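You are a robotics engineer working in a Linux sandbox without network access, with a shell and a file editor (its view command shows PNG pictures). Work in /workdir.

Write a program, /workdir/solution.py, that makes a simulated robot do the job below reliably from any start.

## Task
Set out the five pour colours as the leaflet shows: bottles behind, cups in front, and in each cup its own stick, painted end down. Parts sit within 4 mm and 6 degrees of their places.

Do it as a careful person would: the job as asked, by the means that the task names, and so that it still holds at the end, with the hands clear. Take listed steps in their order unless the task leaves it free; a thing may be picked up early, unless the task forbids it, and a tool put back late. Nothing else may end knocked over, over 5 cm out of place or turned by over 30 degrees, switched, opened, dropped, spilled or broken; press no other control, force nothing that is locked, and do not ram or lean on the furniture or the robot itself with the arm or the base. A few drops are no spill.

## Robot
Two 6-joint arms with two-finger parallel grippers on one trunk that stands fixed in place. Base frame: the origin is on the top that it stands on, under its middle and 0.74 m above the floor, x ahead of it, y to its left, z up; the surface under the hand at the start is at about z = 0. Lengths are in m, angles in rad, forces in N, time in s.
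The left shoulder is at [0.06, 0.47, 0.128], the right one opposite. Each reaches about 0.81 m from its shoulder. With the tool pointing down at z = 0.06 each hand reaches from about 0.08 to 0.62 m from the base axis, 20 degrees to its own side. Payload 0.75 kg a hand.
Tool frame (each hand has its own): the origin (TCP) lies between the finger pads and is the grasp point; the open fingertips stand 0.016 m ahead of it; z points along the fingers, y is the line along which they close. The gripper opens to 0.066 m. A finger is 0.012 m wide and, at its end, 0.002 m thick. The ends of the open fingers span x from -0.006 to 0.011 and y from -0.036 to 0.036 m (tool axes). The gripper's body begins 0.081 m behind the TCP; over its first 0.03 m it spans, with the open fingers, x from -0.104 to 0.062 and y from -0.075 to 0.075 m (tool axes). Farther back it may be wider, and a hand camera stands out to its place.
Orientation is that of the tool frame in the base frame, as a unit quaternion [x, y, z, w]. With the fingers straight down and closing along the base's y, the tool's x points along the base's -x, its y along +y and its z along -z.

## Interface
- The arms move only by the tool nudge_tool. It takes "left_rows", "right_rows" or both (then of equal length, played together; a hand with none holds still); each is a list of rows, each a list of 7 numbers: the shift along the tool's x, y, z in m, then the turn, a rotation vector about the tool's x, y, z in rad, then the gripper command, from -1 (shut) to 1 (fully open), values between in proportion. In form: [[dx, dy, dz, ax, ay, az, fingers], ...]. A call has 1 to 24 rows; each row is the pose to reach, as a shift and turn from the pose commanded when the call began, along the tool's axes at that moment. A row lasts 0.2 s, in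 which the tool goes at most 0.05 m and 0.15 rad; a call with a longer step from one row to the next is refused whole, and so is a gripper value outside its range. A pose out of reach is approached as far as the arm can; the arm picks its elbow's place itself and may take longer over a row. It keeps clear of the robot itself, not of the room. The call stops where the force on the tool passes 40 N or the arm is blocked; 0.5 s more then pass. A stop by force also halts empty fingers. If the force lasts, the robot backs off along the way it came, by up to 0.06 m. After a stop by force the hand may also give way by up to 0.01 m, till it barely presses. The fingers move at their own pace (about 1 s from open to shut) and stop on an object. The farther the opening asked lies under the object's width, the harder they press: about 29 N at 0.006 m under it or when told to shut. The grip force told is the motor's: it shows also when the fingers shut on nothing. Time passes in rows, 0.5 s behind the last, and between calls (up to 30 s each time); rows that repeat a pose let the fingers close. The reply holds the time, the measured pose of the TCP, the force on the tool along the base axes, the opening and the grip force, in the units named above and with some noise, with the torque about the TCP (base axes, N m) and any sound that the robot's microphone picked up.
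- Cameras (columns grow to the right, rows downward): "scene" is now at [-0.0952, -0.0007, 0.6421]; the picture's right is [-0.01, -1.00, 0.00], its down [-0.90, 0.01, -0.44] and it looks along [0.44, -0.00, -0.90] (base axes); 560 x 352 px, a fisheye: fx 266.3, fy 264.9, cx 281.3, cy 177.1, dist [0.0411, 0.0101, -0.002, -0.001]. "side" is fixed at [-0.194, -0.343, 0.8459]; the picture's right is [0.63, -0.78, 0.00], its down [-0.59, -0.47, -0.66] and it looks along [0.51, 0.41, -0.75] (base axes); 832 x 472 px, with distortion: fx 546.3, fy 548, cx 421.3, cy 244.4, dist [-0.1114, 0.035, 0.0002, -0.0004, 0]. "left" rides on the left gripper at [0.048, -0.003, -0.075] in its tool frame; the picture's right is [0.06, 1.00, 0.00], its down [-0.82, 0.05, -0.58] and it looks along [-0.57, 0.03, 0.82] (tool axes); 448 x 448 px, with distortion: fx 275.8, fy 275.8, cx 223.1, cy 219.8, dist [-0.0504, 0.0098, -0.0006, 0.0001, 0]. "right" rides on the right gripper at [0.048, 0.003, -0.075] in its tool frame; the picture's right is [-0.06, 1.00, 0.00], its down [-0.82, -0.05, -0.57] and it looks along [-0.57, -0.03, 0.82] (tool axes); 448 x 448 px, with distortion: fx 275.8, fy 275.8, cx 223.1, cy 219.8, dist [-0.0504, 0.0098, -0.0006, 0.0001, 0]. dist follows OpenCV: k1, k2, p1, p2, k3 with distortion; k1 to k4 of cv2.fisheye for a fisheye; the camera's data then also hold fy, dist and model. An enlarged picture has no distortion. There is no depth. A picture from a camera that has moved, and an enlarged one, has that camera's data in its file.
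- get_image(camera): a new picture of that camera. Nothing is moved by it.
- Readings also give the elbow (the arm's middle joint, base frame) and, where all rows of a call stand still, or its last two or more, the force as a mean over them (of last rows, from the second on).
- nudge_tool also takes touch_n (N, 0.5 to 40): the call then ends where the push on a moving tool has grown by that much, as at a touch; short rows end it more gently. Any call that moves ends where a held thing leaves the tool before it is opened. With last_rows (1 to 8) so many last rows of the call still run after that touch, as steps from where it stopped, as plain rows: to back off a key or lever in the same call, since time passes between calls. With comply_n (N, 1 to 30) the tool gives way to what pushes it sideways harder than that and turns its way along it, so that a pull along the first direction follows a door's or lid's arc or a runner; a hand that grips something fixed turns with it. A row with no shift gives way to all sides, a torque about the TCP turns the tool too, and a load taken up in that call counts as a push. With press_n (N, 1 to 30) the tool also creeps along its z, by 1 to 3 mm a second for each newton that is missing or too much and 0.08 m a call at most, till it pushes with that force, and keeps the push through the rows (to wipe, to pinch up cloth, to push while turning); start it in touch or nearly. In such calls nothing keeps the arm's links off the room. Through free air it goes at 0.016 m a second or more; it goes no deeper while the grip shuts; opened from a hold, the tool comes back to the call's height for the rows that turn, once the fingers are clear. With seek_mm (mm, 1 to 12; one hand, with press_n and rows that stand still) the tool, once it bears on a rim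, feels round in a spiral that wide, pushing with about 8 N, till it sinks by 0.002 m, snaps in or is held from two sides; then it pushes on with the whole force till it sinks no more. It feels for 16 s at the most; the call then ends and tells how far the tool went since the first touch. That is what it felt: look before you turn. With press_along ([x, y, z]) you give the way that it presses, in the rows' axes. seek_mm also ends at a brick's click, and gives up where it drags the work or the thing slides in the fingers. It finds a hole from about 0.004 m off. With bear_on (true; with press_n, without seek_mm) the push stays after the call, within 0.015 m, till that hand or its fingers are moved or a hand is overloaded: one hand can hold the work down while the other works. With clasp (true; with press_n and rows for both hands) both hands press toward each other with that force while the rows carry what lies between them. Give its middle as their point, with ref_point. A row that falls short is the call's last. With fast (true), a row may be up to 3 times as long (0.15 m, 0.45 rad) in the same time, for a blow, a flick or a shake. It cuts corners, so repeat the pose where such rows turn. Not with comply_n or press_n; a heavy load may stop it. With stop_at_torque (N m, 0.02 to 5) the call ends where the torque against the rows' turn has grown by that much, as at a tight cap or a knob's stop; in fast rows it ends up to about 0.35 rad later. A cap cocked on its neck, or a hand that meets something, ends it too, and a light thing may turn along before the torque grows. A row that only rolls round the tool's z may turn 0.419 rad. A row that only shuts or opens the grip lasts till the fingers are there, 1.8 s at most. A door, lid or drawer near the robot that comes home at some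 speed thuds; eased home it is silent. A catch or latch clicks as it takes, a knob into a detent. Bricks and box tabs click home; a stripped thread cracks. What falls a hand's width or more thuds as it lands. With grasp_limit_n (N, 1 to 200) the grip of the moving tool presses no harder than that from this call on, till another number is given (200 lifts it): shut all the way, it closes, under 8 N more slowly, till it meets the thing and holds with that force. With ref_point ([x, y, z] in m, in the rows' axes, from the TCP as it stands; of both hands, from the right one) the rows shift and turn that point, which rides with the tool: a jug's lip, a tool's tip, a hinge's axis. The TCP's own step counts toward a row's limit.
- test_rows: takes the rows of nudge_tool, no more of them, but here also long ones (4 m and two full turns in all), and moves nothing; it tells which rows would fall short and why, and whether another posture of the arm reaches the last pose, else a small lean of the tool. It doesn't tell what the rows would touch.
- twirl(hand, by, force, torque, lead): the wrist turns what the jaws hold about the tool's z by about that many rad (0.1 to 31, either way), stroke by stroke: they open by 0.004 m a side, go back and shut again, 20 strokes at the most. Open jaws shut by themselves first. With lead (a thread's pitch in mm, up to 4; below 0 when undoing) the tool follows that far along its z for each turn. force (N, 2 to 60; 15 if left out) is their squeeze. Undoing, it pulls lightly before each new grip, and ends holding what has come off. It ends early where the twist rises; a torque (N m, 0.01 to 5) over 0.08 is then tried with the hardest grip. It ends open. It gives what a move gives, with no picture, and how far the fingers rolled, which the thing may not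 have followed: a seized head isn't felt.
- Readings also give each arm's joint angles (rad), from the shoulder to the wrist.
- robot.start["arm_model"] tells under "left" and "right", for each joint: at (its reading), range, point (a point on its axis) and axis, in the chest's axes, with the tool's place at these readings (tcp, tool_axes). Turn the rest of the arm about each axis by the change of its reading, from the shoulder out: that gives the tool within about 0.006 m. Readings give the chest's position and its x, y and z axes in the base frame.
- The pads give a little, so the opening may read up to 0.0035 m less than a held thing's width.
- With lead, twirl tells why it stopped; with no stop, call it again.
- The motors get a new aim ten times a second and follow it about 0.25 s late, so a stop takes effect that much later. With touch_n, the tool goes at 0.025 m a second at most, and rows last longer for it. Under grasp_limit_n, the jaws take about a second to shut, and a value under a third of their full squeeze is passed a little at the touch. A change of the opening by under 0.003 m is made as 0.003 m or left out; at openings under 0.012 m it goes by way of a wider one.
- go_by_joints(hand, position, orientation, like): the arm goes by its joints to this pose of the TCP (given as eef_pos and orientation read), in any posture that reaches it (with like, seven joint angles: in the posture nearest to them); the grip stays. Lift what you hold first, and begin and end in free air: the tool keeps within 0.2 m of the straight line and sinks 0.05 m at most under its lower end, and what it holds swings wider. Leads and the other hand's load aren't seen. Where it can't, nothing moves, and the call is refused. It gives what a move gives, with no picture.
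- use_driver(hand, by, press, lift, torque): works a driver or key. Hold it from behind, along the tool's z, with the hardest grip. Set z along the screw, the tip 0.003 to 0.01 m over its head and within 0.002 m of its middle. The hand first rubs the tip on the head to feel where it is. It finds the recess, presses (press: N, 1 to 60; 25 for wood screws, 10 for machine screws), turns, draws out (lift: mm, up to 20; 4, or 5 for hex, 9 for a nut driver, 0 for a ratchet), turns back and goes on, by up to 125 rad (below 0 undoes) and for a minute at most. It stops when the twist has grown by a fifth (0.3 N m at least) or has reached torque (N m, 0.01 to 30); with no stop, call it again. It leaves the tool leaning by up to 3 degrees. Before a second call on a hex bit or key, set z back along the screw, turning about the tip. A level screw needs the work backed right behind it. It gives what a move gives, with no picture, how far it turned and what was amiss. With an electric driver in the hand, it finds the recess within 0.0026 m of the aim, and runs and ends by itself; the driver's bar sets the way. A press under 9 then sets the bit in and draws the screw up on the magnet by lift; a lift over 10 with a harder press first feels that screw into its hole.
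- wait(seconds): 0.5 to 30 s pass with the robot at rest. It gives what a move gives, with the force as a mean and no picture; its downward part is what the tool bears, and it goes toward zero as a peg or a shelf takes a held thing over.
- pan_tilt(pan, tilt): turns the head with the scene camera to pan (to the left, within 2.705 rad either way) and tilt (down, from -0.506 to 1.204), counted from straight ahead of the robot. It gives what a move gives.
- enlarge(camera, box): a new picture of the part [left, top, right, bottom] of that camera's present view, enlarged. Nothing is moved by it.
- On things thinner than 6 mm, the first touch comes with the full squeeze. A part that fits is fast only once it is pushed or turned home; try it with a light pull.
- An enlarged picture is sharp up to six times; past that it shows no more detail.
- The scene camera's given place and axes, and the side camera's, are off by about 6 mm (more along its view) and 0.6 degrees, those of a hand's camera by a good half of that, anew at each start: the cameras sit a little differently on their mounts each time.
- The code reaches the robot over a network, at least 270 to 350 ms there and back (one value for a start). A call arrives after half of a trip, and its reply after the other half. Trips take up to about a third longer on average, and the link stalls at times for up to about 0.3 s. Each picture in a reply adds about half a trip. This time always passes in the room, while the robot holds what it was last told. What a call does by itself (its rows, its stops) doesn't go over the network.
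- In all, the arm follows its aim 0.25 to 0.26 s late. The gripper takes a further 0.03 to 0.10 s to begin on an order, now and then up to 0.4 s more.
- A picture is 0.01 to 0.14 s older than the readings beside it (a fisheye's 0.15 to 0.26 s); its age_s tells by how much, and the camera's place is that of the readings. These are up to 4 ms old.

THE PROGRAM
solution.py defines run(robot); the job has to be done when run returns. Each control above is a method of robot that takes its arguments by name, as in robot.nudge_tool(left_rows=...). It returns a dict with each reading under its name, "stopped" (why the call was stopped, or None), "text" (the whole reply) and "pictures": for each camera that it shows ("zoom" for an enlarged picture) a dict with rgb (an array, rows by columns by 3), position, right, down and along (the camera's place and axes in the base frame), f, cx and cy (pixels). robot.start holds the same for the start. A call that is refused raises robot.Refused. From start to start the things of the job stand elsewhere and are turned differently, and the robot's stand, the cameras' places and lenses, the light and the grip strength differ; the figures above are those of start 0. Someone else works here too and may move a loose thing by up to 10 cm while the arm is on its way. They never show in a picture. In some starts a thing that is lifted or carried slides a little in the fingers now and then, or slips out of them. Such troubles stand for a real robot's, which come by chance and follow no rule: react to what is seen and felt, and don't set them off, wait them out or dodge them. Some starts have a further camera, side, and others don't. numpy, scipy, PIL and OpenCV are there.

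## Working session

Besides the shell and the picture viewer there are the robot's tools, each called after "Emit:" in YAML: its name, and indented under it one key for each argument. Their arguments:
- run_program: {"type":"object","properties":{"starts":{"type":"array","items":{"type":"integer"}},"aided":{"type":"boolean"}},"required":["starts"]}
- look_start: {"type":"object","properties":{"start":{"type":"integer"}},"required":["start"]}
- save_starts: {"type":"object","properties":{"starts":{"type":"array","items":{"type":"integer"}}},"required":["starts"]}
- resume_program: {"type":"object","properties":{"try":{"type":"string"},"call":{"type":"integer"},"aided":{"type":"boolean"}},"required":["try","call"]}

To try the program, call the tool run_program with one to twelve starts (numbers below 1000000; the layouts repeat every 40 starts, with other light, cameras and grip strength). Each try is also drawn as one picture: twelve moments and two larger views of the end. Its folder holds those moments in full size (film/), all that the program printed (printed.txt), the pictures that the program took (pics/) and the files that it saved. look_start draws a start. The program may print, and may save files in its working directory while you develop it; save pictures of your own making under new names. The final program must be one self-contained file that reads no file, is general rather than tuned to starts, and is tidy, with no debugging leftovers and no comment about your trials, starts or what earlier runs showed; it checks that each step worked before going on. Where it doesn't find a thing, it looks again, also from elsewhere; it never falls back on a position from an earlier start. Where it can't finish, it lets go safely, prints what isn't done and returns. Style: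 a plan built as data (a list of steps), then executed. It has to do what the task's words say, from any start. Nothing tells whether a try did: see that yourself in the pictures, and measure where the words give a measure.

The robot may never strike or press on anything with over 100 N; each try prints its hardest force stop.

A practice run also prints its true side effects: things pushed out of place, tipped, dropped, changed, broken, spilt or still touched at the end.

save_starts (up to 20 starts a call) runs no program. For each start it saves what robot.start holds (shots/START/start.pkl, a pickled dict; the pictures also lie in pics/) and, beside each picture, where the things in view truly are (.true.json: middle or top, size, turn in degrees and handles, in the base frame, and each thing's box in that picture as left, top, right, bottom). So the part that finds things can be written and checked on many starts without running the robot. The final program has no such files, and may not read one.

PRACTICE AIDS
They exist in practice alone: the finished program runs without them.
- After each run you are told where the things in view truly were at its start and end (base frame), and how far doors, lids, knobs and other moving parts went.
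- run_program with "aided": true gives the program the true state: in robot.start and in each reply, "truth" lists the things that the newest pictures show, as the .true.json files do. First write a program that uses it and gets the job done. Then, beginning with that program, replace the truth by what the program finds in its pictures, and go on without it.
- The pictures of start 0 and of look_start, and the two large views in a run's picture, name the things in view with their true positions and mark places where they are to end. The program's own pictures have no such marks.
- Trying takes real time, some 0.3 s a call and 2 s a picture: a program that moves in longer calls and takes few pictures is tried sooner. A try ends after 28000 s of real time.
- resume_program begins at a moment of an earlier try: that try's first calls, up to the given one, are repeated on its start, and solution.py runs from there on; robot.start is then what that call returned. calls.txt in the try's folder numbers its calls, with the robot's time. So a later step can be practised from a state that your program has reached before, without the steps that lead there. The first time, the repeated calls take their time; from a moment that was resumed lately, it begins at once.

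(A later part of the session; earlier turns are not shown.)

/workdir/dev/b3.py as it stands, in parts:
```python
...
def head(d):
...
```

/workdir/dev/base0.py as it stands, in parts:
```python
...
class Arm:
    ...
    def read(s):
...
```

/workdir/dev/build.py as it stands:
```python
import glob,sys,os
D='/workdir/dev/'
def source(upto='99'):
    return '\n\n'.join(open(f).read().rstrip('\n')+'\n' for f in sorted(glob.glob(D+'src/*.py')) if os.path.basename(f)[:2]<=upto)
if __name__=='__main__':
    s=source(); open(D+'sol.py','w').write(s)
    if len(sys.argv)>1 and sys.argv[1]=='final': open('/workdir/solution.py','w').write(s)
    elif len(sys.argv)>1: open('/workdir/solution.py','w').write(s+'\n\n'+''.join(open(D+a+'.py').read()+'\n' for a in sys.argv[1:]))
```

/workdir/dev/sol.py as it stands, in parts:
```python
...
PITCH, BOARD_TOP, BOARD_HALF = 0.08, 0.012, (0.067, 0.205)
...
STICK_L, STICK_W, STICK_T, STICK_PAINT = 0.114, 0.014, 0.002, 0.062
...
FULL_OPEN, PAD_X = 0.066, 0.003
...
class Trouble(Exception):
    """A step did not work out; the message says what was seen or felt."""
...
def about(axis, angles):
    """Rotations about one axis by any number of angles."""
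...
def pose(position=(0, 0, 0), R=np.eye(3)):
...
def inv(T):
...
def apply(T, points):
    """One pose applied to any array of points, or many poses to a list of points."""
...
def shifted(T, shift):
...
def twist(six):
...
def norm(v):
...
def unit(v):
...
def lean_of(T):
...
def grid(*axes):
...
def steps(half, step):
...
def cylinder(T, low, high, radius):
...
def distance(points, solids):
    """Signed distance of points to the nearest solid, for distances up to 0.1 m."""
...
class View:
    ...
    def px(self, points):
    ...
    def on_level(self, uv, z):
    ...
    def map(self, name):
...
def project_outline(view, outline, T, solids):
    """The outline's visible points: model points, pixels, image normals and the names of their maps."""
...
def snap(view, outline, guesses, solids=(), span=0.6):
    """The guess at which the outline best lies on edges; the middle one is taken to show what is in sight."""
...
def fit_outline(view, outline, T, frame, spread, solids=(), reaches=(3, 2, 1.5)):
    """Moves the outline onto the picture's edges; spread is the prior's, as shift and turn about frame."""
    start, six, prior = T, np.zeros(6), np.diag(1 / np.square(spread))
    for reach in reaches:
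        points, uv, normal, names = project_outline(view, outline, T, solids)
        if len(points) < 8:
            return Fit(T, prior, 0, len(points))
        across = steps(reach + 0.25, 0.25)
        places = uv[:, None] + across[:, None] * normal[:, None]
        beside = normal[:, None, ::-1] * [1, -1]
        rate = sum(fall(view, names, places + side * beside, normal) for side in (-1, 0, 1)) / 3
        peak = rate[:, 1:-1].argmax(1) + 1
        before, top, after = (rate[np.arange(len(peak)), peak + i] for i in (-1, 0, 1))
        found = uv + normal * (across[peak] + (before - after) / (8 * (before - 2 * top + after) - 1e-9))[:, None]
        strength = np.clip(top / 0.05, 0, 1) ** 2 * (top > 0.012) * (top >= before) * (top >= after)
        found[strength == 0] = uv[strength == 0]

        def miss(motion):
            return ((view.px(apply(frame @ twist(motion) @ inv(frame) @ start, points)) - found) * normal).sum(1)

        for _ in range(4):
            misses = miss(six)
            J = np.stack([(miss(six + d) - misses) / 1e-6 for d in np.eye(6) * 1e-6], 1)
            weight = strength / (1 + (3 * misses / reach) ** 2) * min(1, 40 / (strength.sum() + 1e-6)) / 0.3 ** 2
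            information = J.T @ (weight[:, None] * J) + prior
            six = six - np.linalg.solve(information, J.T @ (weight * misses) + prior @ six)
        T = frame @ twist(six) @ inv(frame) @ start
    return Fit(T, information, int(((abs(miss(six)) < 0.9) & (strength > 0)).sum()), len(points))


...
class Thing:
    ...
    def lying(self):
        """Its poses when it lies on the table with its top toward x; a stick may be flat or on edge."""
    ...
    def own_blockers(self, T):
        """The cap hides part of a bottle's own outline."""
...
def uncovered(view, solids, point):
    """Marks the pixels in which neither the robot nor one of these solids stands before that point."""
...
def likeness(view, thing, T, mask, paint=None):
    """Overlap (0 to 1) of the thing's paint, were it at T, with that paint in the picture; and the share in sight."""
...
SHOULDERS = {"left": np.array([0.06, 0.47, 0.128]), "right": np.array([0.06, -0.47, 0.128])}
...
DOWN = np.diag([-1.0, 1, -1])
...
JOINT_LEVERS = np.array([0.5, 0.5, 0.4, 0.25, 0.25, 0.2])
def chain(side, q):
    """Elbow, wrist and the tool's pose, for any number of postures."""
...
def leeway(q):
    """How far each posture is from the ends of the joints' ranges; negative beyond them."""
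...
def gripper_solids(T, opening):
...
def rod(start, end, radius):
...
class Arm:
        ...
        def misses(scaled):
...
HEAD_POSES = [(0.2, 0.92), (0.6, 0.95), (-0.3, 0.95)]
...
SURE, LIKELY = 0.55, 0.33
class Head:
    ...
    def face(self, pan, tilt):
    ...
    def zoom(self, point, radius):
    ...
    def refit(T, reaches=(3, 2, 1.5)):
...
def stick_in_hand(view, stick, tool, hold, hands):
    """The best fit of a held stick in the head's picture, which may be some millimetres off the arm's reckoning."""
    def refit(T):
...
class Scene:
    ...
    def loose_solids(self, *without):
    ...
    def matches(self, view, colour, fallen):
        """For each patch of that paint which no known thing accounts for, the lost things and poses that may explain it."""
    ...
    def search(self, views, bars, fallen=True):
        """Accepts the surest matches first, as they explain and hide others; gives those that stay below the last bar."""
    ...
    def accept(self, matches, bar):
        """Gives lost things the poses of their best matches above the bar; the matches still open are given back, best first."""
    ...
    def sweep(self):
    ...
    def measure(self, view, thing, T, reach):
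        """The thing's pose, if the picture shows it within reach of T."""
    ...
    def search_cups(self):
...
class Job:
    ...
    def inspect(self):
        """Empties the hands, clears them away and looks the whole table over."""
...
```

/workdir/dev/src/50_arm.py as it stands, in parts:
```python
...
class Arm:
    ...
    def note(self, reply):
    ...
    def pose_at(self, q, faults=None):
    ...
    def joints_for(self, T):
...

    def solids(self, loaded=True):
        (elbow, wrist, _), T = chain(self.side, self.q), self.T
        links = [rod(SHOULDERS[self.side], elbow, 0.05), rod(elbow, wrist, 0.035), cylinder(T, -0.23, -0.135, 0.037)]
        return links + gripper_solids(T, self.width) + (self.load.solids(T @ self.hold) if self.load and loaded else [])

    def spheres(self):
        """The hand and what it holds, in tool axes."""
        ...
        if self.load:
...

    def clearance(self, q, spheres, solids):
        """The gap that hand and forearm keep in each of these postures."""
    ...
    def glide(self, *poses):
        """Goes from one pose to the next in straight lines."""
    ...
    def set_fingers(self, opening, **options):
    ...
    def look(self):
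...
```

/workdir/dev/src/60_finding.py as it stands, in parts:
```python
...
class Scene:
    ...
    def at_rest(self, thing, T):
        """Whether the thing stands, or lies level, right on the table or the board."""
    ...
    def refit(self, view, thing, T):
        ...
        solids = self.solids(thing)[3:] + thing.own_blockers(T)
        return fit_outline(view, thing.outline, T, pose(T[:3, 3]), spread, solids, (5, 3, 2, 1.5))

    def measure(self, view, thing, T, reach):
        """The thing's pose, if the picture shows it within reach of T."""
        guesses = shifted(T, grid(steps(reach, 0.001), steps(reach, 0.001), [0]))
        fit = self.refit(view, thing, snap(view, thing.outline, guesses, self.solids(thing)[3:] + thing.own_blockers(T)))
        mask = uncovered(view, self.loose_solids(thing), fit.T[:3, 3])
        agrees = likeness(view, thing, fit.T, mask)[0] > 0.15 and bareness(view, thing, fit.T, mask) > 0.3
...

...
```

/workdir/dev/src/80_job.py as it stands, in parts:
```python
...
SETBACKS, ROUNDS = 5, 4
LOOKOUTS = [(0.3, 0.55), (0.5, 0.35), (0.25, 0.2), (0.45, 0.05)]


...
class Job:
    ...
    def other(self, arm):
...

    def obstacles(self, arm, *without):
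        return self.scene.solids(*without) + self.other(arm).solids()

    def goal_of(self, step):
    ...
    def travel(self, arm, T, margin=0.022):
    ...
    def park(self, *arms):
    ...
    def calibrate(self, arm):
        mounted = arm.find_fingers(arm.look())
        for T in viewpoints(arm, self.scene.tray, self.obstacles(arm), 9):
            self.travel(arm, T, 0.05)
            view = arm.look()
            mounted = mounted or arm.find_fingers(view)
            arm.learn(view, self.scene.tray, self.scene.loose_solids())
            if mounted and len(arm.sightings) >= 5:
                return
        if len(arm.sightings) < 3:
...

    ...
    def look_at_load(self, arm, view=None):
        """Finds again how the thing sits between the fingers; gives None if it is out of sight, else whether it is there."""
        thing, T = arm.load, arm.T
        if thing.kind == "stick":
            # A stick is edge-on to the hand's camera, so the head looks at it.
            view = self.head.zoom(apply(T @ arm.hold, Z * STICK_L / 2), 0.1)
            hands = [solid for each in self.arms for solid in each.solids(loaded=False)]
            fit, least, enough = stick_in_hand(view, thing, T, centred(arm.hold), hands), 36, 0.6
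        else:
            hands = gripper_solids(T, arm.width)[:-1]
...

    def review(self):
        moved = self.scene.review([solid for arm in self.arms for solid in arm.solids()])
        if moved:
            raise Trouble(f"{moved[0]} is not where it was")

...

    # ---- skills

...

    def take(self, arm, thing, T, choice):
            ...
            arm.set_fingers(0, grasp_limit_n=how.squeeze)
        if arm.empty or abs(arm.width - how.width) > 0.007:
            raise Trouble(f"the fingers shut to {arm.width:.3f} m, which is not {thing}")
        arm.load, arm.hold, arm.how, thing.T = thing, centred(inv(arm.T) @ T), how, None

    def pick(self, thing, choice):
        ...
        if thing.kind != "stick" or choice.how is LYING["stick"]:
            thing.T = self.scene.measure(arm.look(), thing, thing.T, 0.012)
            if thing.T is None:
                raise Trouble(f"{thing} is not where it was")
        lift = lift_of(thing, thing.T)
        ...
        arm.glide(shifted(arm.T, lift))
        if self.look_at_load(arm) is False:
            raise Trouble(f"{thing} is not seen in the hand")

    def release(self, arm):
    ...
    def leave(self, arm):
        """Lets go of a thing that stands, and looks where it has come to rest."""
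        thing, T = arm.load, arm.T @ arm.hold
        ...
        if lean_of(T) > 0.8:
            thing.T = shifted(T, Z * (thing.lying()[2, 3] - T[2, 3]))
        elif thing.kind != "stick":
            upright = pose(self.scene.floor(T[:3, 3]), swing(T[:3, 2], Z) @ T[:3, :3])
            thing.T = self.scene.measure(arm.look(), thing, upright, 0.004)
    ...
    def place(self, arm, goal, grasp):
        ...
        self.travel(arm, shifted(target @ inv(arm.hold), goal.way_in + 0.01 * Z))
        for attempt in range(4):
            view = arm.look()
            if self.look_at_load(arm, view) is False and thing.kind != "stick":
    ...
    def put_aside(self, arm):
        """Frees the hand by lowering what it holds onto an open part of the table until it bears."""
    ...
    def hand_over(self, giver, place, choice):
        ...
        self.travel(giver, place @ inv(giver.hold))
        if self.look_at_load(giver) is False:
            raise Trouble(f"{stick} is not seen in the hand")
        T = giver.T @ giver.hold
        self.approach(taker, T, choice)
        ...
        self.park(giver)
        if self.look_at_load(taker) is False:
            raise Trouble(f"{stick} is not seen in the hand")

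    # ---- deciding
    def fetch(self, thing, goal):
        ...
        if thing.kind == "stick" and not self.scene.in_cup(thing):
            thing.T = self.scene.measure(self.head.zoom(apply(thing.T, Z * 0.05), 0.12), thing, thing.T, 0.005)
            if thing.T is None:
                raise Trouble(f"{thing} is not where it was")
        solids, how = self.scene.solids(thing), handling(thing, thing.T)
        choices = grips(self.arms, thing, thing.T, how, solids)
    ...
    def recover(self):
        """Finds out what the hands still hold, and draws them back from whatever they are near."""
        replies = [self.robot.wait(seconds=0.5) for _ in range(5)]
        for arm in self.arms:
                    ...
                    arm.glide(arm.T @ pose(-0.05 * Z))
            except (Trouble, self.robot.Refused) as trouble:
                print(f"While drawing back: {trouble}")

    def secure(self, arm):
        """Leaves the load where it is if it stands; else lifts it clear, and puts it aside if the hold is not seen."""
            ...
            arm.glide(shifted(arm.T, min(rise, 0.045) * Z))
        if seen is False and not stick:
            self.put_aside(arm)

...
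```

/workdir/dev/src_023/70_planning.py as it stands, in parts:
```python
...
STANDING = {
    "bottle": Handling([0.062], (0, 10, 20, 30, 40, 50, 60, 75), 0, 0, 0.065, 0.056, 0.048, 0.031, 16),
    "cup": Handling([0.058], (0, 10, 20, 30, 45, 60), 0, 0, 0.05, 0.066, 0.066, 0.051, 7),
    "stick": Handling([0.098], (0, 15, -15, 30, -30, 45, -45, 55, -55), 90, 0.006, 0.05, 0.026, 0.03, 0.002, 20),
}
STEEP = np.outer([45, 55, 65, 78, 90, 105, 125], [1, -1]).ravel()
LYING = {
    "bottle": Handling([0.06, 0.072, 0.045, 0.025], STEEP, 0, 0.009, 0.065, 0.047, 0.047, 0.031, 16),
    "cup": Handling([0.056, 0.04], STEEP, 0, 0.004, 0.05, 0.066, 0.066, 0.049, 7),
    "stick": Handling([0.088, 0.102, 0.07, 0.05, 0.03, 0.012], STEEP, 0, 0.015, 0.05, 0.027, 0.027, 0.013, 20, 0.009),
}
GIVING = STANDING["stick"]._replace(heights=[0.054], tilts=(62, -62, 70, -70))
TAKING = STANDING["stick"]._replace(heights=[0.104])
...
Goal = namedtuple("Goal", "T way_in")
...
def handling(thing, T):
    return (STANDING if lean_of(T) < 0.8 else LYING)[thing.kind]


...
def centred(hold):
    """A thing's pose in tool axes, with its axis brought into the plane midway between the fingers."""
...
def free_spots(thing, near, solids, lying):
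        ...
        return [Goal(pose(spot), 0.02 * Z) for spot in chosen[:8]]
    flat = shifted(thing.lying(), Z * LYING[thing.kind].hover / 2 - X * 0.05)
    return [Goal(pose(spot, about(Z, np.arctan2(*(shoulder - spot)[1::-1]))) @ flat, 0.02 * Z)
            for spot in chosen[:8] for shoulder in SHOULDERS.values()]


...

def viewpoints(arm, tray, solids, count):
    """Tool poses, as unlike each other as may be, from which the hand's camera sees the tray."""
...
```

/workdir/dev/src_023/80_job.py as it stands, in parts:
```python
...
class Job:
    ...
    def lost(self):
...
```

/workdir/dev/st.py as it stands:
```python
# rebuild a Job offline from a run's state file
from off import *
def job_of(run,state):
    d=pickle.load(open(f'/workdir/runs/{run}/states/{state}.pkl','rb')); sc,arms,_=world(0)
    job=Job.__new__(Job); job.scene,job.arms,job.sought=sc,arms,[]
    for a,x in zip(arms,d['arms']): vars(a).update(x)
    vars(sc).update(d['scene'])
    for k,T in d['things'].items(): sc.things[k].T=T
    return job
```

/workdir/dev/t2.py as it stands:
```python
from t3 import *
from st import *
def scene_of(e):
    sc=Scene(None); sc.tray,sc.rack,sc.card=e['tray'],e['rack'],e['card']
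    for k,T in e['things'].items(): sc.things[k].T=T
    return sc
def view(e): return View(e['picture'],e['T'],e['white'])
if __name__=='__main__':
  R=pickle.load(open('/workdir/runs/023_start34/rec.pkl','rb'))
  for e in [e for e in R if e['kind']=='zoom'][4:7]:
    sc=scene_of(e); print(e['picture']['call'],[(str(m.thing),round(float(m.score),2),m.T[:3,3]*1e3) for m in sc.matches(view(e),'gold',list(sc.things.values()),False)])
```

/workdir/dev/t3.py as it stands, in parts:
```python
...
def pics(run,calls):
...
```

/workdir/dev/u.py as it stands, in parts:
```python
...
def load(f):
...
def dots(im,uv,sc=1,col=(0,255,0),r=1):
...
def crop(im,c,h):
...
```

```bash
cd /workdir/dev; python3 - <<'E'
def sub(f,a,b):
    s=open(f).read(); assert s.count(a)==1,(f,a,s.count(a)); open(f,'w').write(s.replace(a,b))
def cut(f,a,b,new):
    s=open(f).read(); i=s.index(a); j=s.index(b,i) if b else len(s); open(f,'w').write(s[:i]+new+s[j:])
f='src/70_planning.py'
sub(f,'''GIVING = ''','''ON_EDGE = STANDING["stick"]._replace(heights=LYING["stick"].heights, tilts=STEEP, depth=0.0125)
GIVING = ''')
sub(f,'''    return (STANDING if lean_of(T) < 0.8 else LYING)[thing.kind]
''','''    if lean_of(T) < 0.8:
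        return STANDING[thing.kind]
    return ON_EDGE if thing.kind == "stick" and abs(T[2, 1]) > abs(T[2, 0]) else LYING[thing.kind]
''')
sub(f,'''    flat = shifted(thing.lying(), Z * LYING[thing.kind].hover / 2 - X * 0.05)
    return [Goal(pose(spot, about(Z, np.arctan2(*(shoulder - spot)[1::-1]))) @ flat, 0.02 * Z)
            for spot in chosen[:8] for shoulder in SHOULDERS.values()]
''','''    ways = [shifted(T, Z * handling(thing, T).hover / 2 - X * 0.05) for T in thing.lying()]
    return [Goal(pose(spot, about(Z, np.arctan2(*(shoulder - spot)[1::-1]))) @ T, 0.02 * Z)
            for spot in chosen[:8] for shoulder in SHOULDERS.values() for T in ways]
''')
cut(f,'def viewpoints(',None,'''def viewpoints(arm, aims, tilts, solids, count):
    """Tool poses from which the hand's camera sees these points: the plainest, then others as unlike it as may be."""
    index, tilt, heading, roll = grid(range(len(aims)), tilts, [-0.7, 0, 0.7], [-1.2, 0, 1.2]).T
    aims = np.asarray(aims)[index.astype(int)]
    outward = np.arctan2(*(aims - SHOULDERS[arm.side])[:, 1::-1].T)
    R = about(Z, outward + heading) @ about(Y, -tilt) @ DOWN @ about(Z, roll)
    tools = pose(aims, R) @ pose([0.03, 0, -0.21])
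    q = arm.joints_for(tools)
    good = (leeway(q) > 0.1) & (arm.clearance(q, arm.spheres(), solids) > 0.06)
    tools, q, first = tools[good], q[good], (abs(roll) + tilt + abs(heading) + norm(aims - SHOULDERS[arm.side]))[good]
    chosen = [int(first.argmin())] if good.any() else []
    while 0 < len(chosen) < min(count, len(q)):
        chosen.append(int(cdist(q * JOINT_LEVERS, q[chosen] * JOINT_LEVERS).min(1).argmax()))
    return tools[chosen]


def showings(arm, eye, solids):
    """Tool poses near the present one, nearest first, in which that eye sees the face of the stick in the hand."""
    middle = pose(apply(arm.T @ arm.hold, Z * STICK_L / 2))
    x, y, z, tip, yaw = grid(steps(0.06, 0.06), steps(0.08, 0.08), [0.02, 0.07], steps(0.5, 0.25), steps(1, 0.25)).T
    tools = middle @ pose(np.c_[x, y, z], about(Z, yaw) @ about(Y, tip)) @ inv(middle) @ arm.T
    q, sticks = arm.joints_for(tools), tools @ arm.hold
    facing = abs((unit(eye - sticks[:, :3, 3]) * sticks[:, :3, 0]).sum(1))
    good = np.flatnonzero((facing > 0.45) & (leeway(q) > 0.05) & (arm.clearance(q, arm.spheres(), solids) > 0.025))
    for i in good[np.argsort(norm((q[good] - arm.q) * JOINT_LEVERS))]:
        sight = np.linspace(apply(sticks[i], np.outer([0, 0.03, 0.06], Z)), eye, 80)[2:50]
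        if distance(sight, arm.solids(q[i]) + solids).min() > 0.008:
            yield tools[i]
''')
f='src/50_arm.py'
cut(f,'    def solids(self, loaded=True):','    def spheres','''    def solids(self, q=None):
        """The arm without its load, as it stands or in the posture q."""
        q = self.q if q is None else q
        (elbow, wrist, _), T = chain(self.side, q), self.pose_at(q)
        links = [rod(SHOULDERS[self.side], elbow, 0.05), rod(elbow, wrist, 0.035), cylinder(T, -0.23, -0.135, 0.037)]
        return links + gripper_solids(T, self.width)

''')
f='src/80_job.py'
sub(f,'''        return self.scene.solids(*without) + self.other(arm).solids()
''','''        other = self.other(arm)
        return self.scene.solids() + other.solids() + (other.load.solids(other.T @ other.hold) if other.load else [])

    def arm_solids(self):
        return [solid for arm in self.arms for solid in arm.solids()]
''')
sub(f,'def obstacles(self, arm, *without):','def obstacles(self, arm):')
sub(f,'''        for T in viewpoints(arm, self.scene.tray, self.obstacles(arm), 9):''','''        columns = apply(self.scene.tray, np.outer(steps(2, 1) * -PITCH, Y))
        for T in viewpoints(arm, columns, [0.15, 0.55], self.obstacles(arm), 9):''')
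sub(f,'''            hands = [solid for each in self.arms for solid in each.solids(loaded=False)]
            fit, least, enough = stick_in_hand(view, thing, T, centred(arm.hold), hands), 36, 0.6
''','''            fit, least, enough = stick_in_hand(view, thing, T, centred(arm.hold), self.arm_solids()), 36, 0.6
''')
cut(f,'    def review(self):','    # ---- skills','''    def find_hold(self, arm):
        """As look_at_load; but a stick that the head does not see is turned toward it for that and brought back."""
        seen, here = self.look_at_load(arm), arm.T
        if not seen and arm.load.kind == "stick":
            for T in itertools.islice(showings(arm, self.head.wide.eye, self.obstacles(arm)), 0, 21, 20):
                self.travel(arm, T)
                seen = self.look_at_load(arm)
                if seen:
                    break
            self.travel(arm, here)
        return seen

    def check_hold(self, arm):
        if self.find_hold(arm) is False:
            raise Trouble(f"{arm.load} has shifted in the hand")

    def review(self):
        moved = self.scene.review(self.arm_solids())
        if moved:
            raise Trouble(f"{moved[0]} is not where it was")

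    def look_down(self, spot):
        """A picture of that spot from above, by the nearer hand that can take one; or none."""
        for arm in sorted(self.arms, key=lambda arm: norm(spot - SHOULDERS[arm.side])):
            arm.opening = FULL_OPEN
            for T in viewpoints(arm, [spot], [-0.27, 0.1, 0.45], self.scene.solids(), 1):
                self.park(self.other(arm))
                self.travel(arm, T, 0.04)
                return [arm.look()]
        return []

    def locate(self):
        """Looks for what is lost: with the head, then from above where the head saw something like it, then all over."""
        scene, hints = self.scene, []
        self.park(*self.arms)
        for pan, tilt in HEAD_POSES:
            if scene.lost():
                self.head.face(pan, tilt)
                hints = scene.accept(hints + scene.search(scene.sweep(), [SURE]), SURE)
                scene.search_cups()
        self.head.face(*HEAD_POSES[0])
        best = {match.thing: match.view.on_level(match.uv, 0.02) for match in hints[::-1]}
        try:
            for spot in [*best.values(), *apply(scene.tray, LOOKOUTS)]:
                if scene.lost():
                    hints += scene.search(self.look_down(spot), [SURE])
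        finally:
            scene.accept(hints, LIKELY)
            self.sought = scene.lost()
        self.park(*self.arms)

''')
sub(f,'''LOOKOUTS = [(0.3, 0.55), (0.5, 0.35), (0.25, 0.2), (0.45, 0.05)]
''','''LOOKOUTS = [(0.1, -0.2, 0), (0.22, -0.2, 0), (-0.1, -0.2, 0), (0, -0.5, 0),
            (0.1, 0.1, 0), (0.22, 0.1, 0), (-0.08, 0.05, 0), (0.1, 0.4, 0)]
''')
sub(f,'''        if arm.empty or abs(arm.width - how.width) > 0.007:
''','''        if arm.empty:
            thing.T = None
        if arm.empty or abs(arm.width - how.width) > 0.007:
''')
sub(f,'''            thing.T = self.scene.measure(arm.look(), thing, thing.T, 0.012)
            if thing.T is None:
                raise''','''            view = arm.look()
            thing.T = self.scene.measure(view, thing, thing.T, 0.012)
            if thing.T is None:
                self.scene.search([view], [SURE])
                raise''')
sub(f,'''        if self.look_at_load(arm) is False:
            raise Trouble(f"{thing} is not seen in the hand")
''','''        self.check_hold(arm)
''')
sub(f,'''        """Lets go of a thing that stands, and looks where it has come to rest."""''','''        """Lets go, and looks where a thing that stands has come to rest; one that lies may roll, and counts as lost."""''')
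sub(f,'''            thing.T = shifted(T, Z * (thing.lying()[2, 3] - T[2, 3]))
        elif thing.kind != "stick":''','''            return
        if thing.kind != "stick":''')
sub(f,'''        for attempt in range(4):
            view = arm.look()''','''        if thing.kind == "stick":
            self.check_hold(arm)
        for attempt in range(4):
            view = arm.look()''')
sub(f,'''        if self.look_at_load(giver) is False:
            raise Trouble(f"{stick} is not seen in the hand")
''','''        self.check_hold(giver)
''')
sub(f,'''        if self.look_at_load(taker) is False:
            raise Trouble(f"{stick} is not seen in the hand")
''','''        self.check_hold(taker)
''')
sub(f,'''            thing.T = self.scene.measure(self.head.zoom(apply(thing.T, Z * 0.05), 0.12), thing, thing.T, 0.005)
            if thing.T is None:
                raise Trouble(f"{thing} is not where it was")
''','''            T = self.scene.measure(self.head.zoom(apply(thing.T, Z * 0.05), 0.12), thing, thing.T, 0.005)
            thing.T = thing.T if T is None else T
''')
cut(f,'        replies = [self.robot.wait','            except (Trouble, self.robot.Refused) as trouble:\n                print(f"While','''        reply = self.robot.wait(seconds=1.5)
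        for arm in self.arms:
            arm.note(reply)
            arm.mishaps.append(arm.q)
            try:
                if arm.load and not arm.empty:
                    self.secure(arm)
                    continue
                arm.load = None
                if arm.opening == 0:
                    arm.set_fingers(min(arm.width + 0.025, FULL_OPEN))
                if arm.T[2, 3] < 0.17:
                    arm.glide(arm.T @ pose(-0.05 * Z))
''')
sub(f,'''        if seen is False and not stick:
            self.put_aside(arm)''','''        if not seen and self.find_hold(arm) is False:
            self.put_aside(arm)''')
sub(f,'''        self.scene.review([solid for arm in self.arms for solid in arm.solids()])
        for thing''','''        self.scene.review(self.arm_solids())
        for thing''')
E
python3 build.py; cat > hv.py <<'E'
# search in hand views: hv.py run:call:kind:colour ...
from t2 import *
H=dict(bottle=.052,cup=.035,stick=.057); ims=[]
for a in sys.argv[1:]:
    run,calls,kind,col=a.split(':')
    for e in pics(run,list(map(int,calls.split(',')))):
        sc=scene_of(e); th=sc.things[kind,col]; T0=th.T; v=view(e); t=e['truth'][kind,col]; c=apply(e['C'],t['centre']); im=bgr(v)
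        if T0 is not None:
            M=sc.measure(v,th,T0,.012); print('  start',(apply(T0,Z*H[kind])-c)*1e3,'measure',M is not None and (apply(M,Z*H[kind])-c)*1e3); dots(im,project_outline(v,th.outline,T0,[])[1],col=(0,0,255))
        th.T=None; t0=time.time(); m=sorted(sc.matches(v,col,True),key=lambda m:-m.score)
        if m: dots(im,project_outline(v,th.outline,m[0].T,[])[1])
        print(run,e['picture']['call'],t['tilt'],[(round(float(x.score),2),(apply(x.T,Z*H[kind])-c)*1e3,int(np.degrees(lean_of(x.T)))) for x in m[:2]],'%.1fs'%(time.time()-t0)); ims.append(cv2.resize(im,(375,375)))
ims+=[0*ims[0]]*(-len(ims)%4); cv2.imwrite('m.png',np.concatenate([np.concatenate(ims[i:i+4],1) for i in range(0,len(ims),4)]))
E
python3 hv.py 023_start33:194,215,236,256:bottle:gold 023_start31:642,645:stick:copper
```

```text
  start [-2.3  0.6  5.8] measure False
023_start33 194 17 [(0.36, array([-3.8, -4.4, -7.3]), 2), (0.21, array([  1.7,  21.3, -35. ]), 77)] 3.2s
  start [-2.1  0.6  5.5] measure False
023_start33 215 17 [(0.24, array([ -1.1,   1.3, -11.5]), 0), (0.17, array([  1.4,  22.8, -36. ]), 75)] 3.3s
  start [-1.9  0.5  5.2] measure False
023_start33 236 17 [(0.32, array([-1.2, -1.5,  4. ]), 20), (0.3, array([  0.4,  -0.7, -11.8]), 4)] 3.2s
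  start [-14.9   4.   20.3] measure [-0.1  1.5 13.5]
023_start33 256 17 [(0.34, array([-2.7, -3.8, -5.3]), 5), (0.23, array([  7.5,  28. , -35.7]), 76)] 3.3s
  start [-149.3  252.8   58.3] measure False
023_start31 642 90 [(0.48, array([ -0.8, -56.9,   5.4]), 92), (0.43, array([ -9.8, -50.6,  14.3]), 78)] 2.7s
  start [-149.3  252.8   58.3] measure False
023_start31 645 90 [(0.43, array([ -3.5, -55. ,   6.8]), 97), (0.39, array([ 11. , -57.1,  -6.1]), 89)] 2.6s
```

View /workdir/dev/m.png

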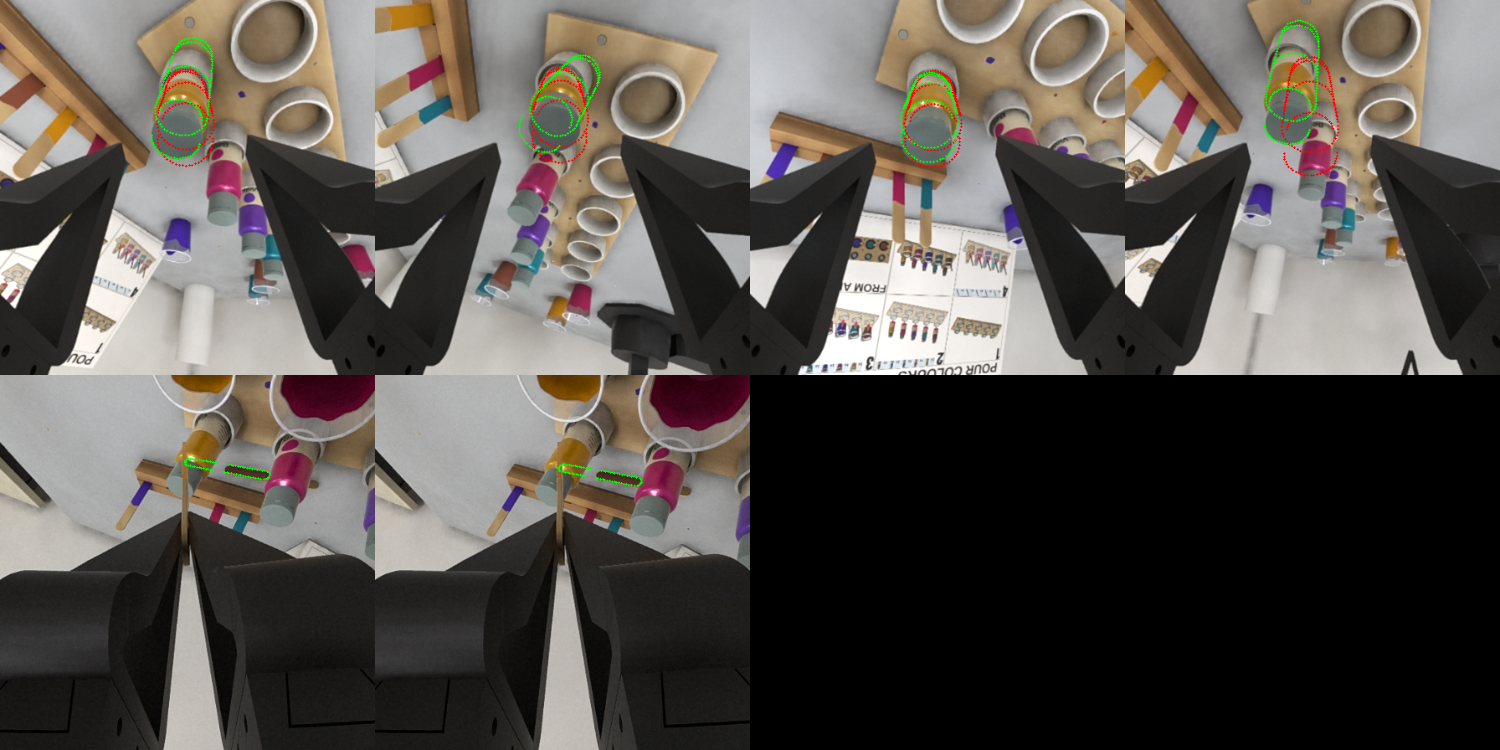

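```bash
cd /workdir/dev; cat > t5.py <<'E'
from t2 import *
ims=[]
for e in pics('023_start33',[194,215,236,256]):
    sc=scene_of(e); th=sc.things['bottle','gold']; T=th.T; v=view(e); t=e['truth']['bottle','gold']; c=apply(e['C'],t['centre']); print(t)
    sol_=sc.solids(th)[3:]+th.own_blockers(T); im=bgr(v,2)
    dots(im,project_outline(v,th.outline,T,sol_)[1],2,col=(0,0,255))
    T1=snap(v,th.outline,shifted(T,grid(steps(.012,.001),steps(.012,.001),[0])),sol_); f=sc.refit(v,th,T1)
    print((apply(T1,Z*.052)-c)*1e3,(apply(f.T,Z*.052)-c)*1e3,np.degrees(lean_of(f.T)),f.matched,f.visible,likeness(v,th,f.T,uncovered(v,sc.loose_solids(th),f.T[:3,3])))
    dots(im,project_outline(v,th.outline,f.T,sol_)[1],2); ims.append(cv2.resize(crop(im,v.px(c)*2,150),(375,375)))
cv2.imwrite('m.png',np.concatenate(ims,1))
E
python3 t5.py
```

```text
{'name': 'sealed gold bottle', 'centre': [0.322, -0.068, 0.077], 'size': [0.033, 0.033, 0.104], 'yaw': 51.0, 'tilt': 17, 'foot_top_z': [0.022, 0.132], 'call': 194}
[-0.3 -1.4  5.8] [-4.1 -5.2 10.7] 20.280530739109256 25 154 (np.float64(0.40641838695020543), np.float64(0.999383096853794))
{'name': 'sealed gold bottle', 'centre': [0.322, -0.068, 0.077], 'size': [0.033, 0.033, 0.104], 'yaw': 51.0, 'tilt': 17, 'foot_top_z': [0.022, 0.132], 'call': 215}
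[-0.1 -2.4  5.5] [-3.5 -8.3 16.1] 20.215536930129513 19 151 (np.float64(0.19101237845207508), np.float64(0.9992673992673993))
{'name': 'sealed gold bottle', 'centre': [0.322, -0.068, 0.077], 'size': [0.033, 0.033, 0.104], 'yaw': 51.0, 'tilt': 17, 'foot_top_z': [0.022, 0.132], 'call': 236}
[ 0.1 -1.5  5.2] [-10.3  -5.3  19.7] 22.134311883559718 19 157 (np.float64(0.3659617950975607), np.float64(0.9994459833795014))
{'name': 'sealed gold bottle', 'centre': [0.322, -0.068, 0.077], 'size': [0.033, 0.033, 0.104], 'yaw': 51.0, 'tilt': 17, 'foot_top_z': [0.022, 0.132], 'call': 256}
[-2.9 -2.  20.3] [-0.1  1.5 13.5] 11.30149876143166 51 135 (np.float64(0.18420550371248282), np.float64(0.9996467679265277))
```

View /workdir/dev/m.png

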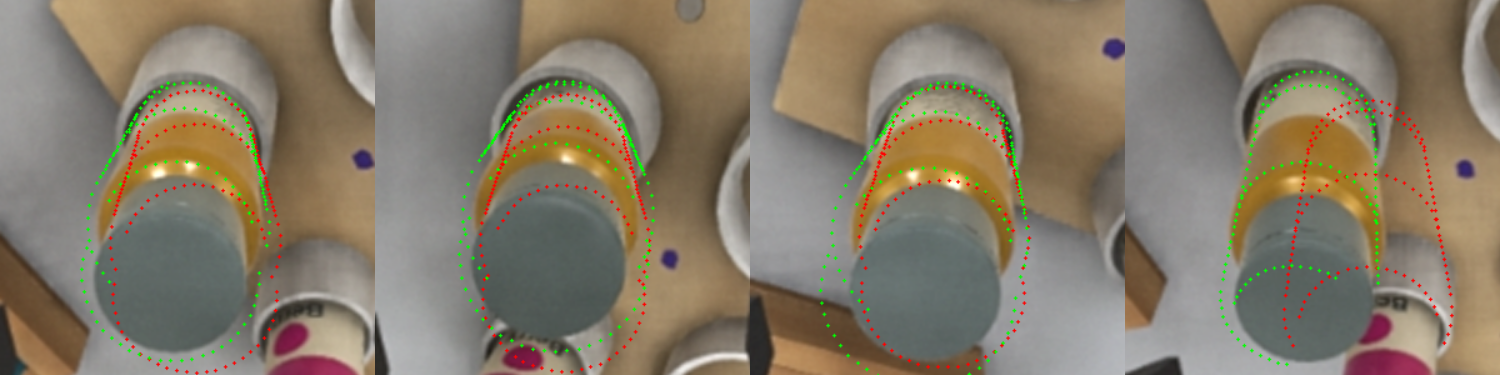

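```bash
cd /workdir/dev; python3 - <<'E'
def sub(f,a,b):
    s=open(f).read(); assert s.count(a)==1,(f,a,s.count(a)); open(f,'w').write(s.replace(a,b))
f='src/60_finding.py'
sub(f,'''        guesses = shifted(T, grid(steps(reach, 0.001), steps(reach, 0.001), [0]))
        fit = self.refit(view, thing, snap(view, thing.outline, guesses, self.solids(thing)[3:] + thing.own_blockers(T)))
''','''        solids, middle = self.solids(thing)[3:] + thing.own_blockers(T), pose(Z * 0.05)
        if not self.at_rest(thing, T):
            moves = grid(*[steps(reach, reach / 6)] * 3, steps(0.12, 0.06), steps(0.12, 0.06), [0])
            guesses = T @ middle @ pose(moves[:, :3], Rotation.from_rotvec(moves[:, 3:]).as_matrix()) @ inv(middle)
            T, reach = snap(view, thing.outline, guesses, solids, 1.5), reach / 6
        guesses = shifted(T, grid(steps(reach, 0.001), steps(reach, 0.001), [0]))
        fit = self.refit(view, thing, snap(view, thing.outline, guesses, solids))
''')
E
python3 build.py; time python3 hv.py 023_start33:194,215,236,256:bottle:gold | grep start\ 
```

```text
  start [-2.3  0.6  5.8] measure False
  start [-2.1  0.6  5.5] measure False
  start [-1.9  0.5  5.2] measure False
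  start [-14.9   4.   20.3] measure [ 0.5 -1.2  0.2]
real	0m21.053s
user	0m18.156s
sys	0m3.204s
```

```bash
cd /workdir/dev; cat > t5.py <<'E'
from t2 import *
import sol
ims=[]
_f=sol.fit_outline; F=[]
def f(*a,**k):
    r=_f(*a,**k); F.append((a[2],r)); return r
sol.fit_outline=f
for e in pics('023_start33',[194,215,236,256]):
    sc=scene_of(e); th=sc.things['bottle','gold']; T=th.T; v=view(e); t=e['truth']['bottle','gold']; c=apply(e['C'],t['centre'])
    sol_=sc.solids(th)[3:]+th.own_blockers(T); im=bgr(v,2); sc.measure(v,th,T,.012); T1,f=F[-1]
    dots(im,project_outline(v,th.outline,T1,sol_)[1],2,col=(0,0,255))
    print(T[:3,2]*100,f.T[:3,2]*100,(apply(T1,Z*.052)-c)*1e3,(apply(f.T,Z*.052)-c)*1e3,np.degrees(lean_of(f.T)),f.matched,f.visible,likeness(v,th,f.T,uncovered(v,sc.loose_solids(th),f.T[:3,3])))
    dots(im,project_outline(v,th.outline,f.T,sol_)[1],2); ims.append(cv2.resize(crop(im,v.px(c)*2,150),(375,375)))
cv2.imwrite('m.png',np.concatenate(ims,1))
E
python3 t5.py
```

```text
[-27.6 -17.2  94.6] [-23.1 -16.6  95.9] [ 3.4  0.8 -1.2] [-3.5 -4.5  4.4] 16.563853595832565 45 138 (np.float64(0.3643126768492662), np.float64(0.9994505494505495))
[-26.9 -17.2  94.8] [-26.1 -18.1  94.8] [ 1.6 -0.2 -1.6] [-1.7 -8.7 13.1] 18.54383312082998 10 166 (np.float64(0.21236932121063676), np.float64(0.9993954050785974))
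[-27.3 -17.1  94.7] [-28.5 -20.2  93.7] [ 2.9  0.9 -1.8] [-0.3 -0.4  4.5] 20.47110415574566 0 168 (np.float64(0.6239942423908718), np.float64(0.9993670886075949))
[-20.5 -19.7  95.9] [-23.4 -16.5  95.8] [-1.9 -3.   9.1] [ 0.5 -1.2  0.2] 16.644842439183893 73 97 (np.float64(0.5945070263186327), np.float64(0.9995194617972128))
```

View /workdir/dev/m.png

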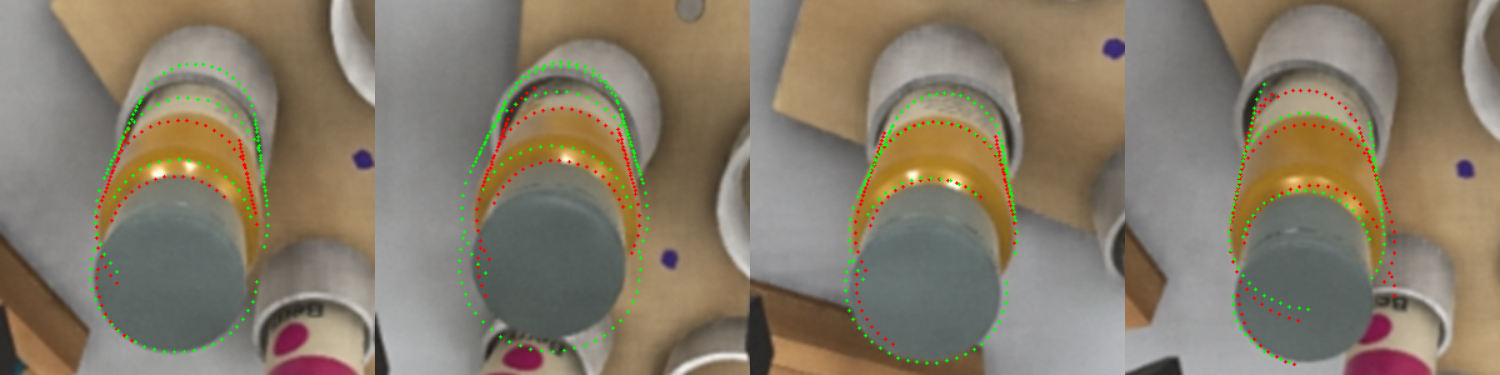

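```bash
cd /workdir/dev; python3 - <<'E'
def sub(f,a,b):
    s=open(f).read(); assert s.count(a)==1,(f,a,s.count(a)); open(f,'w').write(s.replace(a,b))
f='src/60_finding.py'
s=open(f).read(); a=s.index("        solids, middle = self.solids(thing)[3:]"); b=s.index("        mask = uncovered(view, self.loose_solids(thing), fit.T[:3, 3])")
s=s[:a]+'''        solids, middle = self.solids(thing)[3:], pose(Z * 0.07)
        if self.at_rest(thing, T):
            searches = [(grid(steps(reach, 0.001), steps(reach, 0.001), [0], [0], [0], [0]), 0.6)]
        else:
            searches = [(grid(*[steps(size, size / 5)] * 3, *[steps(10 * size, 5 * size)] * 2, [0]), 150 * size)
                        for size in (reach, reach / 2, reach / 4)]
        for moves, span in searches:
            swings = middle @ pose(R=Rotation.from_rotvec(moves[:, 3:]).as_matrix()) @ inv(middle)
            T = snap(view, thing.outline, shifted(T @ swings, moves[:, :3]), solids + thing.own_blockers(T), span)
        fit = self.refit(view, thing, T)
'''+s[b:]
open(f,'w').write(s)
E
python3 build.py; sed -i 's/project_outline(v,th.outline,T1,sol_)/project_outline(v,th.outline,T1,sol_[:-1]+th.own_blockers(T1))/; s/project_outline(v,th.outline,f.T,sol_)/project_outline(v,th.outline,f.T,sol_[:-1]+th.own_blockers(f.T))/' t5.py; time python3 t5.py
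```

```text
[-27.6 -17.2  94.6] [-26.  -20.6  94.3] [ 1.9  1.2 -1.4] [-2.9 -2.3  6.1] 19.399511848084174 53 137 (np.float64(0.4948525126297191), np.float64(0.9993698802772527))
[-26.9 -17.2  94.8] [-22.9 -33.7  91.3] [-0.2  2.5 -0.5] [-1.   1.9  6.8] 24.016139024009867 88 131 (np.float64(0.6046975081049903), np.float64(0.9986486486486487))
[-27.3 -17.1  94.7] [-28.5 -20.7  93.6] [ 3.2  1.5 -2.6] [-2.6 -1.7  7.3] 20.616996523764197 0 170 (np.float64(0.5503903200948803), np.float64(0.9993846153846154))
[-20.5 -19.7  95.9] [-23.4 -16.5  95.8] [ 1.8  0.8 -0.5] [ 0.9 -0.5 -0.6] 16.647742777337083 90 120 (np.float64(0.6020974521537514), np.float64(0.9995176073323685))
real	0m11.110s
user	0m9.177s
sys	0m2.220s
```

View /workdir/dev/m.png

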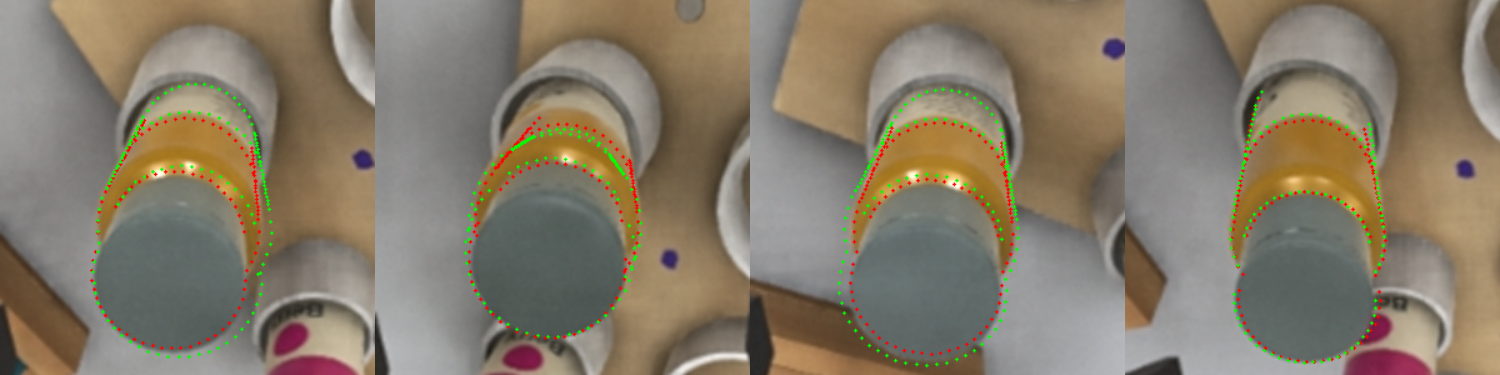

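```bash
cd /workdir/dev; cat > t6.py <<'E'
from t2 import *
import sol,inspect
src=inspect.getsource(sol.fit_outline).replace("        T = frame @ twist(six)","            print(reach,len(points),(strength>0).sum(),np.median(abs(misses[strength>0])).round(2),six*1e3,np.linalg.cond(information).round())\n        T = frame @ twist(six)")
exec(src,vars(sol))
e=pics('023_start33',[236])[0]
sc=scene_of(e); th=sc.things['bottle','gold']; T=th.T; v=view(e); print(T[:3,:3]@T[:3,:3].T*1e3, T.dtype); sc.measure(v,th,T,.012)
E
python3 t6.py
```

```text
[[1000.   -0.   -0.]
 [  -0. 1000.   -0.]
 [  -0.   -0. 1000.]] float64
5 117 103 0.89 [-1.2 -0.6 -1.1 -9.9 20.1  2. ] 35836743.0
5 117 103 0.77 [ -1.9  -0.9  -1.4 -22.3  22.9  31.8] 34903130.0
5 117 103 0.7 [  -3.    -1.5    0.  -132.1  -61.5  455.6] 28419984.0
5 117 103 2.97 [ -14.3   -7.5   21.2 -182.5 -159.5  661.1] 780429.0
3 170 46 1.59 [-13.4  -7.1  20.7   7.2 -26.2  -3.2] 17639412.0
3 170 46 6.53 [  -6.8   -4.2   11.3 -128.2 -106.8  439.3] 181425.0
3 170 46 3.31 [ -12.7   -7.    21.4 -126.4 -135.   464. ] 1856252.0
3 170 46 0.93 [ -13.9   -7.4   22.1 -107.8 -118.9  402.2] 8704073.0
2 170 37 0.99 [-13.3  -7.2  22.4  11.3 -41.7  -5.4] 13425421.0
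2 170 37 2.32 [  -8.    -5.    15.7  -88.3 -106.9  322.4] 1426366.0
2 170 37 2.11 [-12.8  -7.   21.2 -24.8 -61.3 115.5] 2797047.0
2 170 37 1.06 [-10.8  -6.1  19.  -74.4 -98.5 284.5] 6067634.0
1.5 170 43 0.68 [-10.9  -6.2  20.   13.1 -45.   -5.8] 16463460.0
1.5 170 43 1.51 [  -6.2   -3.7   13.6  -84.8 -107.7  333.7] 2444232.0
1.5 170 43 2.47 [ -8.9  -5.   17.1  39.8 -21.  -82.9] 1521087.0
1.5 170 43 3.32 [ -4.4  -2.7  10.4 -85.8 -99.  332.3] 338948.0
```

```bash
cd /workdir/dev; python3 - <<'E'
def sub(f,a,b):
    s=open(f).read(); assert s.count(a)==1,(f,a,s.count(a)); open(f,'w').write(s.replace(a,b))
f='src/60_finding.py'
sub(f,'''        if not self.at_rest(thing, T):
            spread = [0.008] * 3 + [0.2] * 3
''','''        frame = pose(T[:3, 3])
        if not self.at_rest(thing, T):
            frame, spread = T @ pose(0.05 * Z), [0.005] * 3 + [0.2, 0.2, 0.1 if thing.kind == "stick" else 0.001]
''')
sub(f,'T, pose(T[:3, 3]), spread, solids, (5, 3, 2, 1.5))','T, frame, spread, solids, (5, 3, 2, 1.5))')
E
python3 build.py; python3 t5.py;  python3 hv.py 023_start33:194,215,236,256:bottle:gold | grep -v start\ ;  python3 fa.py 023_start33
```

```text
[-27.6 -17.2  94.6] [-21.8 -17.1  96.1] [ 1.9  1.2 -1.4] [ 1.5  0.8 -2.6] 16.101751297317577 76 116 (np.float64(0.6235628310563021), np.float64(0.9994068801897983))
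[-26.9 -17.2  94.8] [-23.4 -33.1  91.4] [-0.2  2.5 -0.5] [-0.6  2.2  5.8] 23.897478381143696 90 131 (np.float64(0.6126614196421883), np.float64(0.9986504723346828))
[-27.3 -17.1  94.7] [-21.4 -17.8  96. ] [ 3.2  1.5 -2.6] [ 2.   0.9 -2.6] 16.163872413849028 72 117 (np.float64(0.6203899453411172), np.float64(0.9994404029099049))
[-20.5 -19.7  95.9] [-23.  -16.3  96. ] [ 1.8  0.8 -0.5] [ 1.6  0.7 -2.2] 16.334743059009003 83 118 (np.float64(0.619058265627806), np.float64(0.9995061728395062))
023_start33 194 17 [(0.36, array([-3.8, -4.4, -7.3]), 2), (0.21, array([  1.6,  21.2, -34.7]), 77)] 3.1s
023_start33 215 17 [(0.24, array([ -1.1,   1.3, -11.5]), 0), (0.18, array([  0.8,  21.1, -33.1]), 73)] 3.1s
023_start33 236 17 [(0.43, array([ 2.3,  1. , -3.4]), 15), (0.3, array([  0.4,  -0.7, -11.8]), 4)] 3.1s
023_start33 256 17 [(0.34, array([-2.7, -3.8, -5.3]), 5), (0.33, array([1.6, 5.4, 8.7]), 32)] 3.0s
start33 185 bottle gold sc 0.9 [('b', 0.51), ('b', 0.4), ('b', 0.4)] err [  8.4  -1.4 -12.5] lean 17/17 2.7s
start33 186 bottle gold sc 0.8 [('b', 0.48), ('b', 0.44), ('b', 0.41)] err [ 5.6 -0.9 -7.9] lean 17/17 2.6s
start33 695 cup violet sc 0.9 [('c', 0.48), ('c', 0.48), ('c', 0.48)] err [ 1.2  0.3 -0.1] lean 51/51 5.2s
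start33 945 stick teal sc 1.1 [('s', 0.4), ('s', 0.38), ('s', 0.38)] err [-3.5  1.   2.9] lean 83/82 1.2s
start33 1145 stick teal sc 1.0 [('s', 0.38), ('s', 0.37), ('s', 0.37)] err [-4.5  1.7  2.5] lean 85/82 1.2s
start33 1147 stick teal sc 1.9 [('s', 0.4), ('s', 0.38), ('s', 0.36)] err [-23.2   1.8  23.8] lean 58/82 1.4s
```

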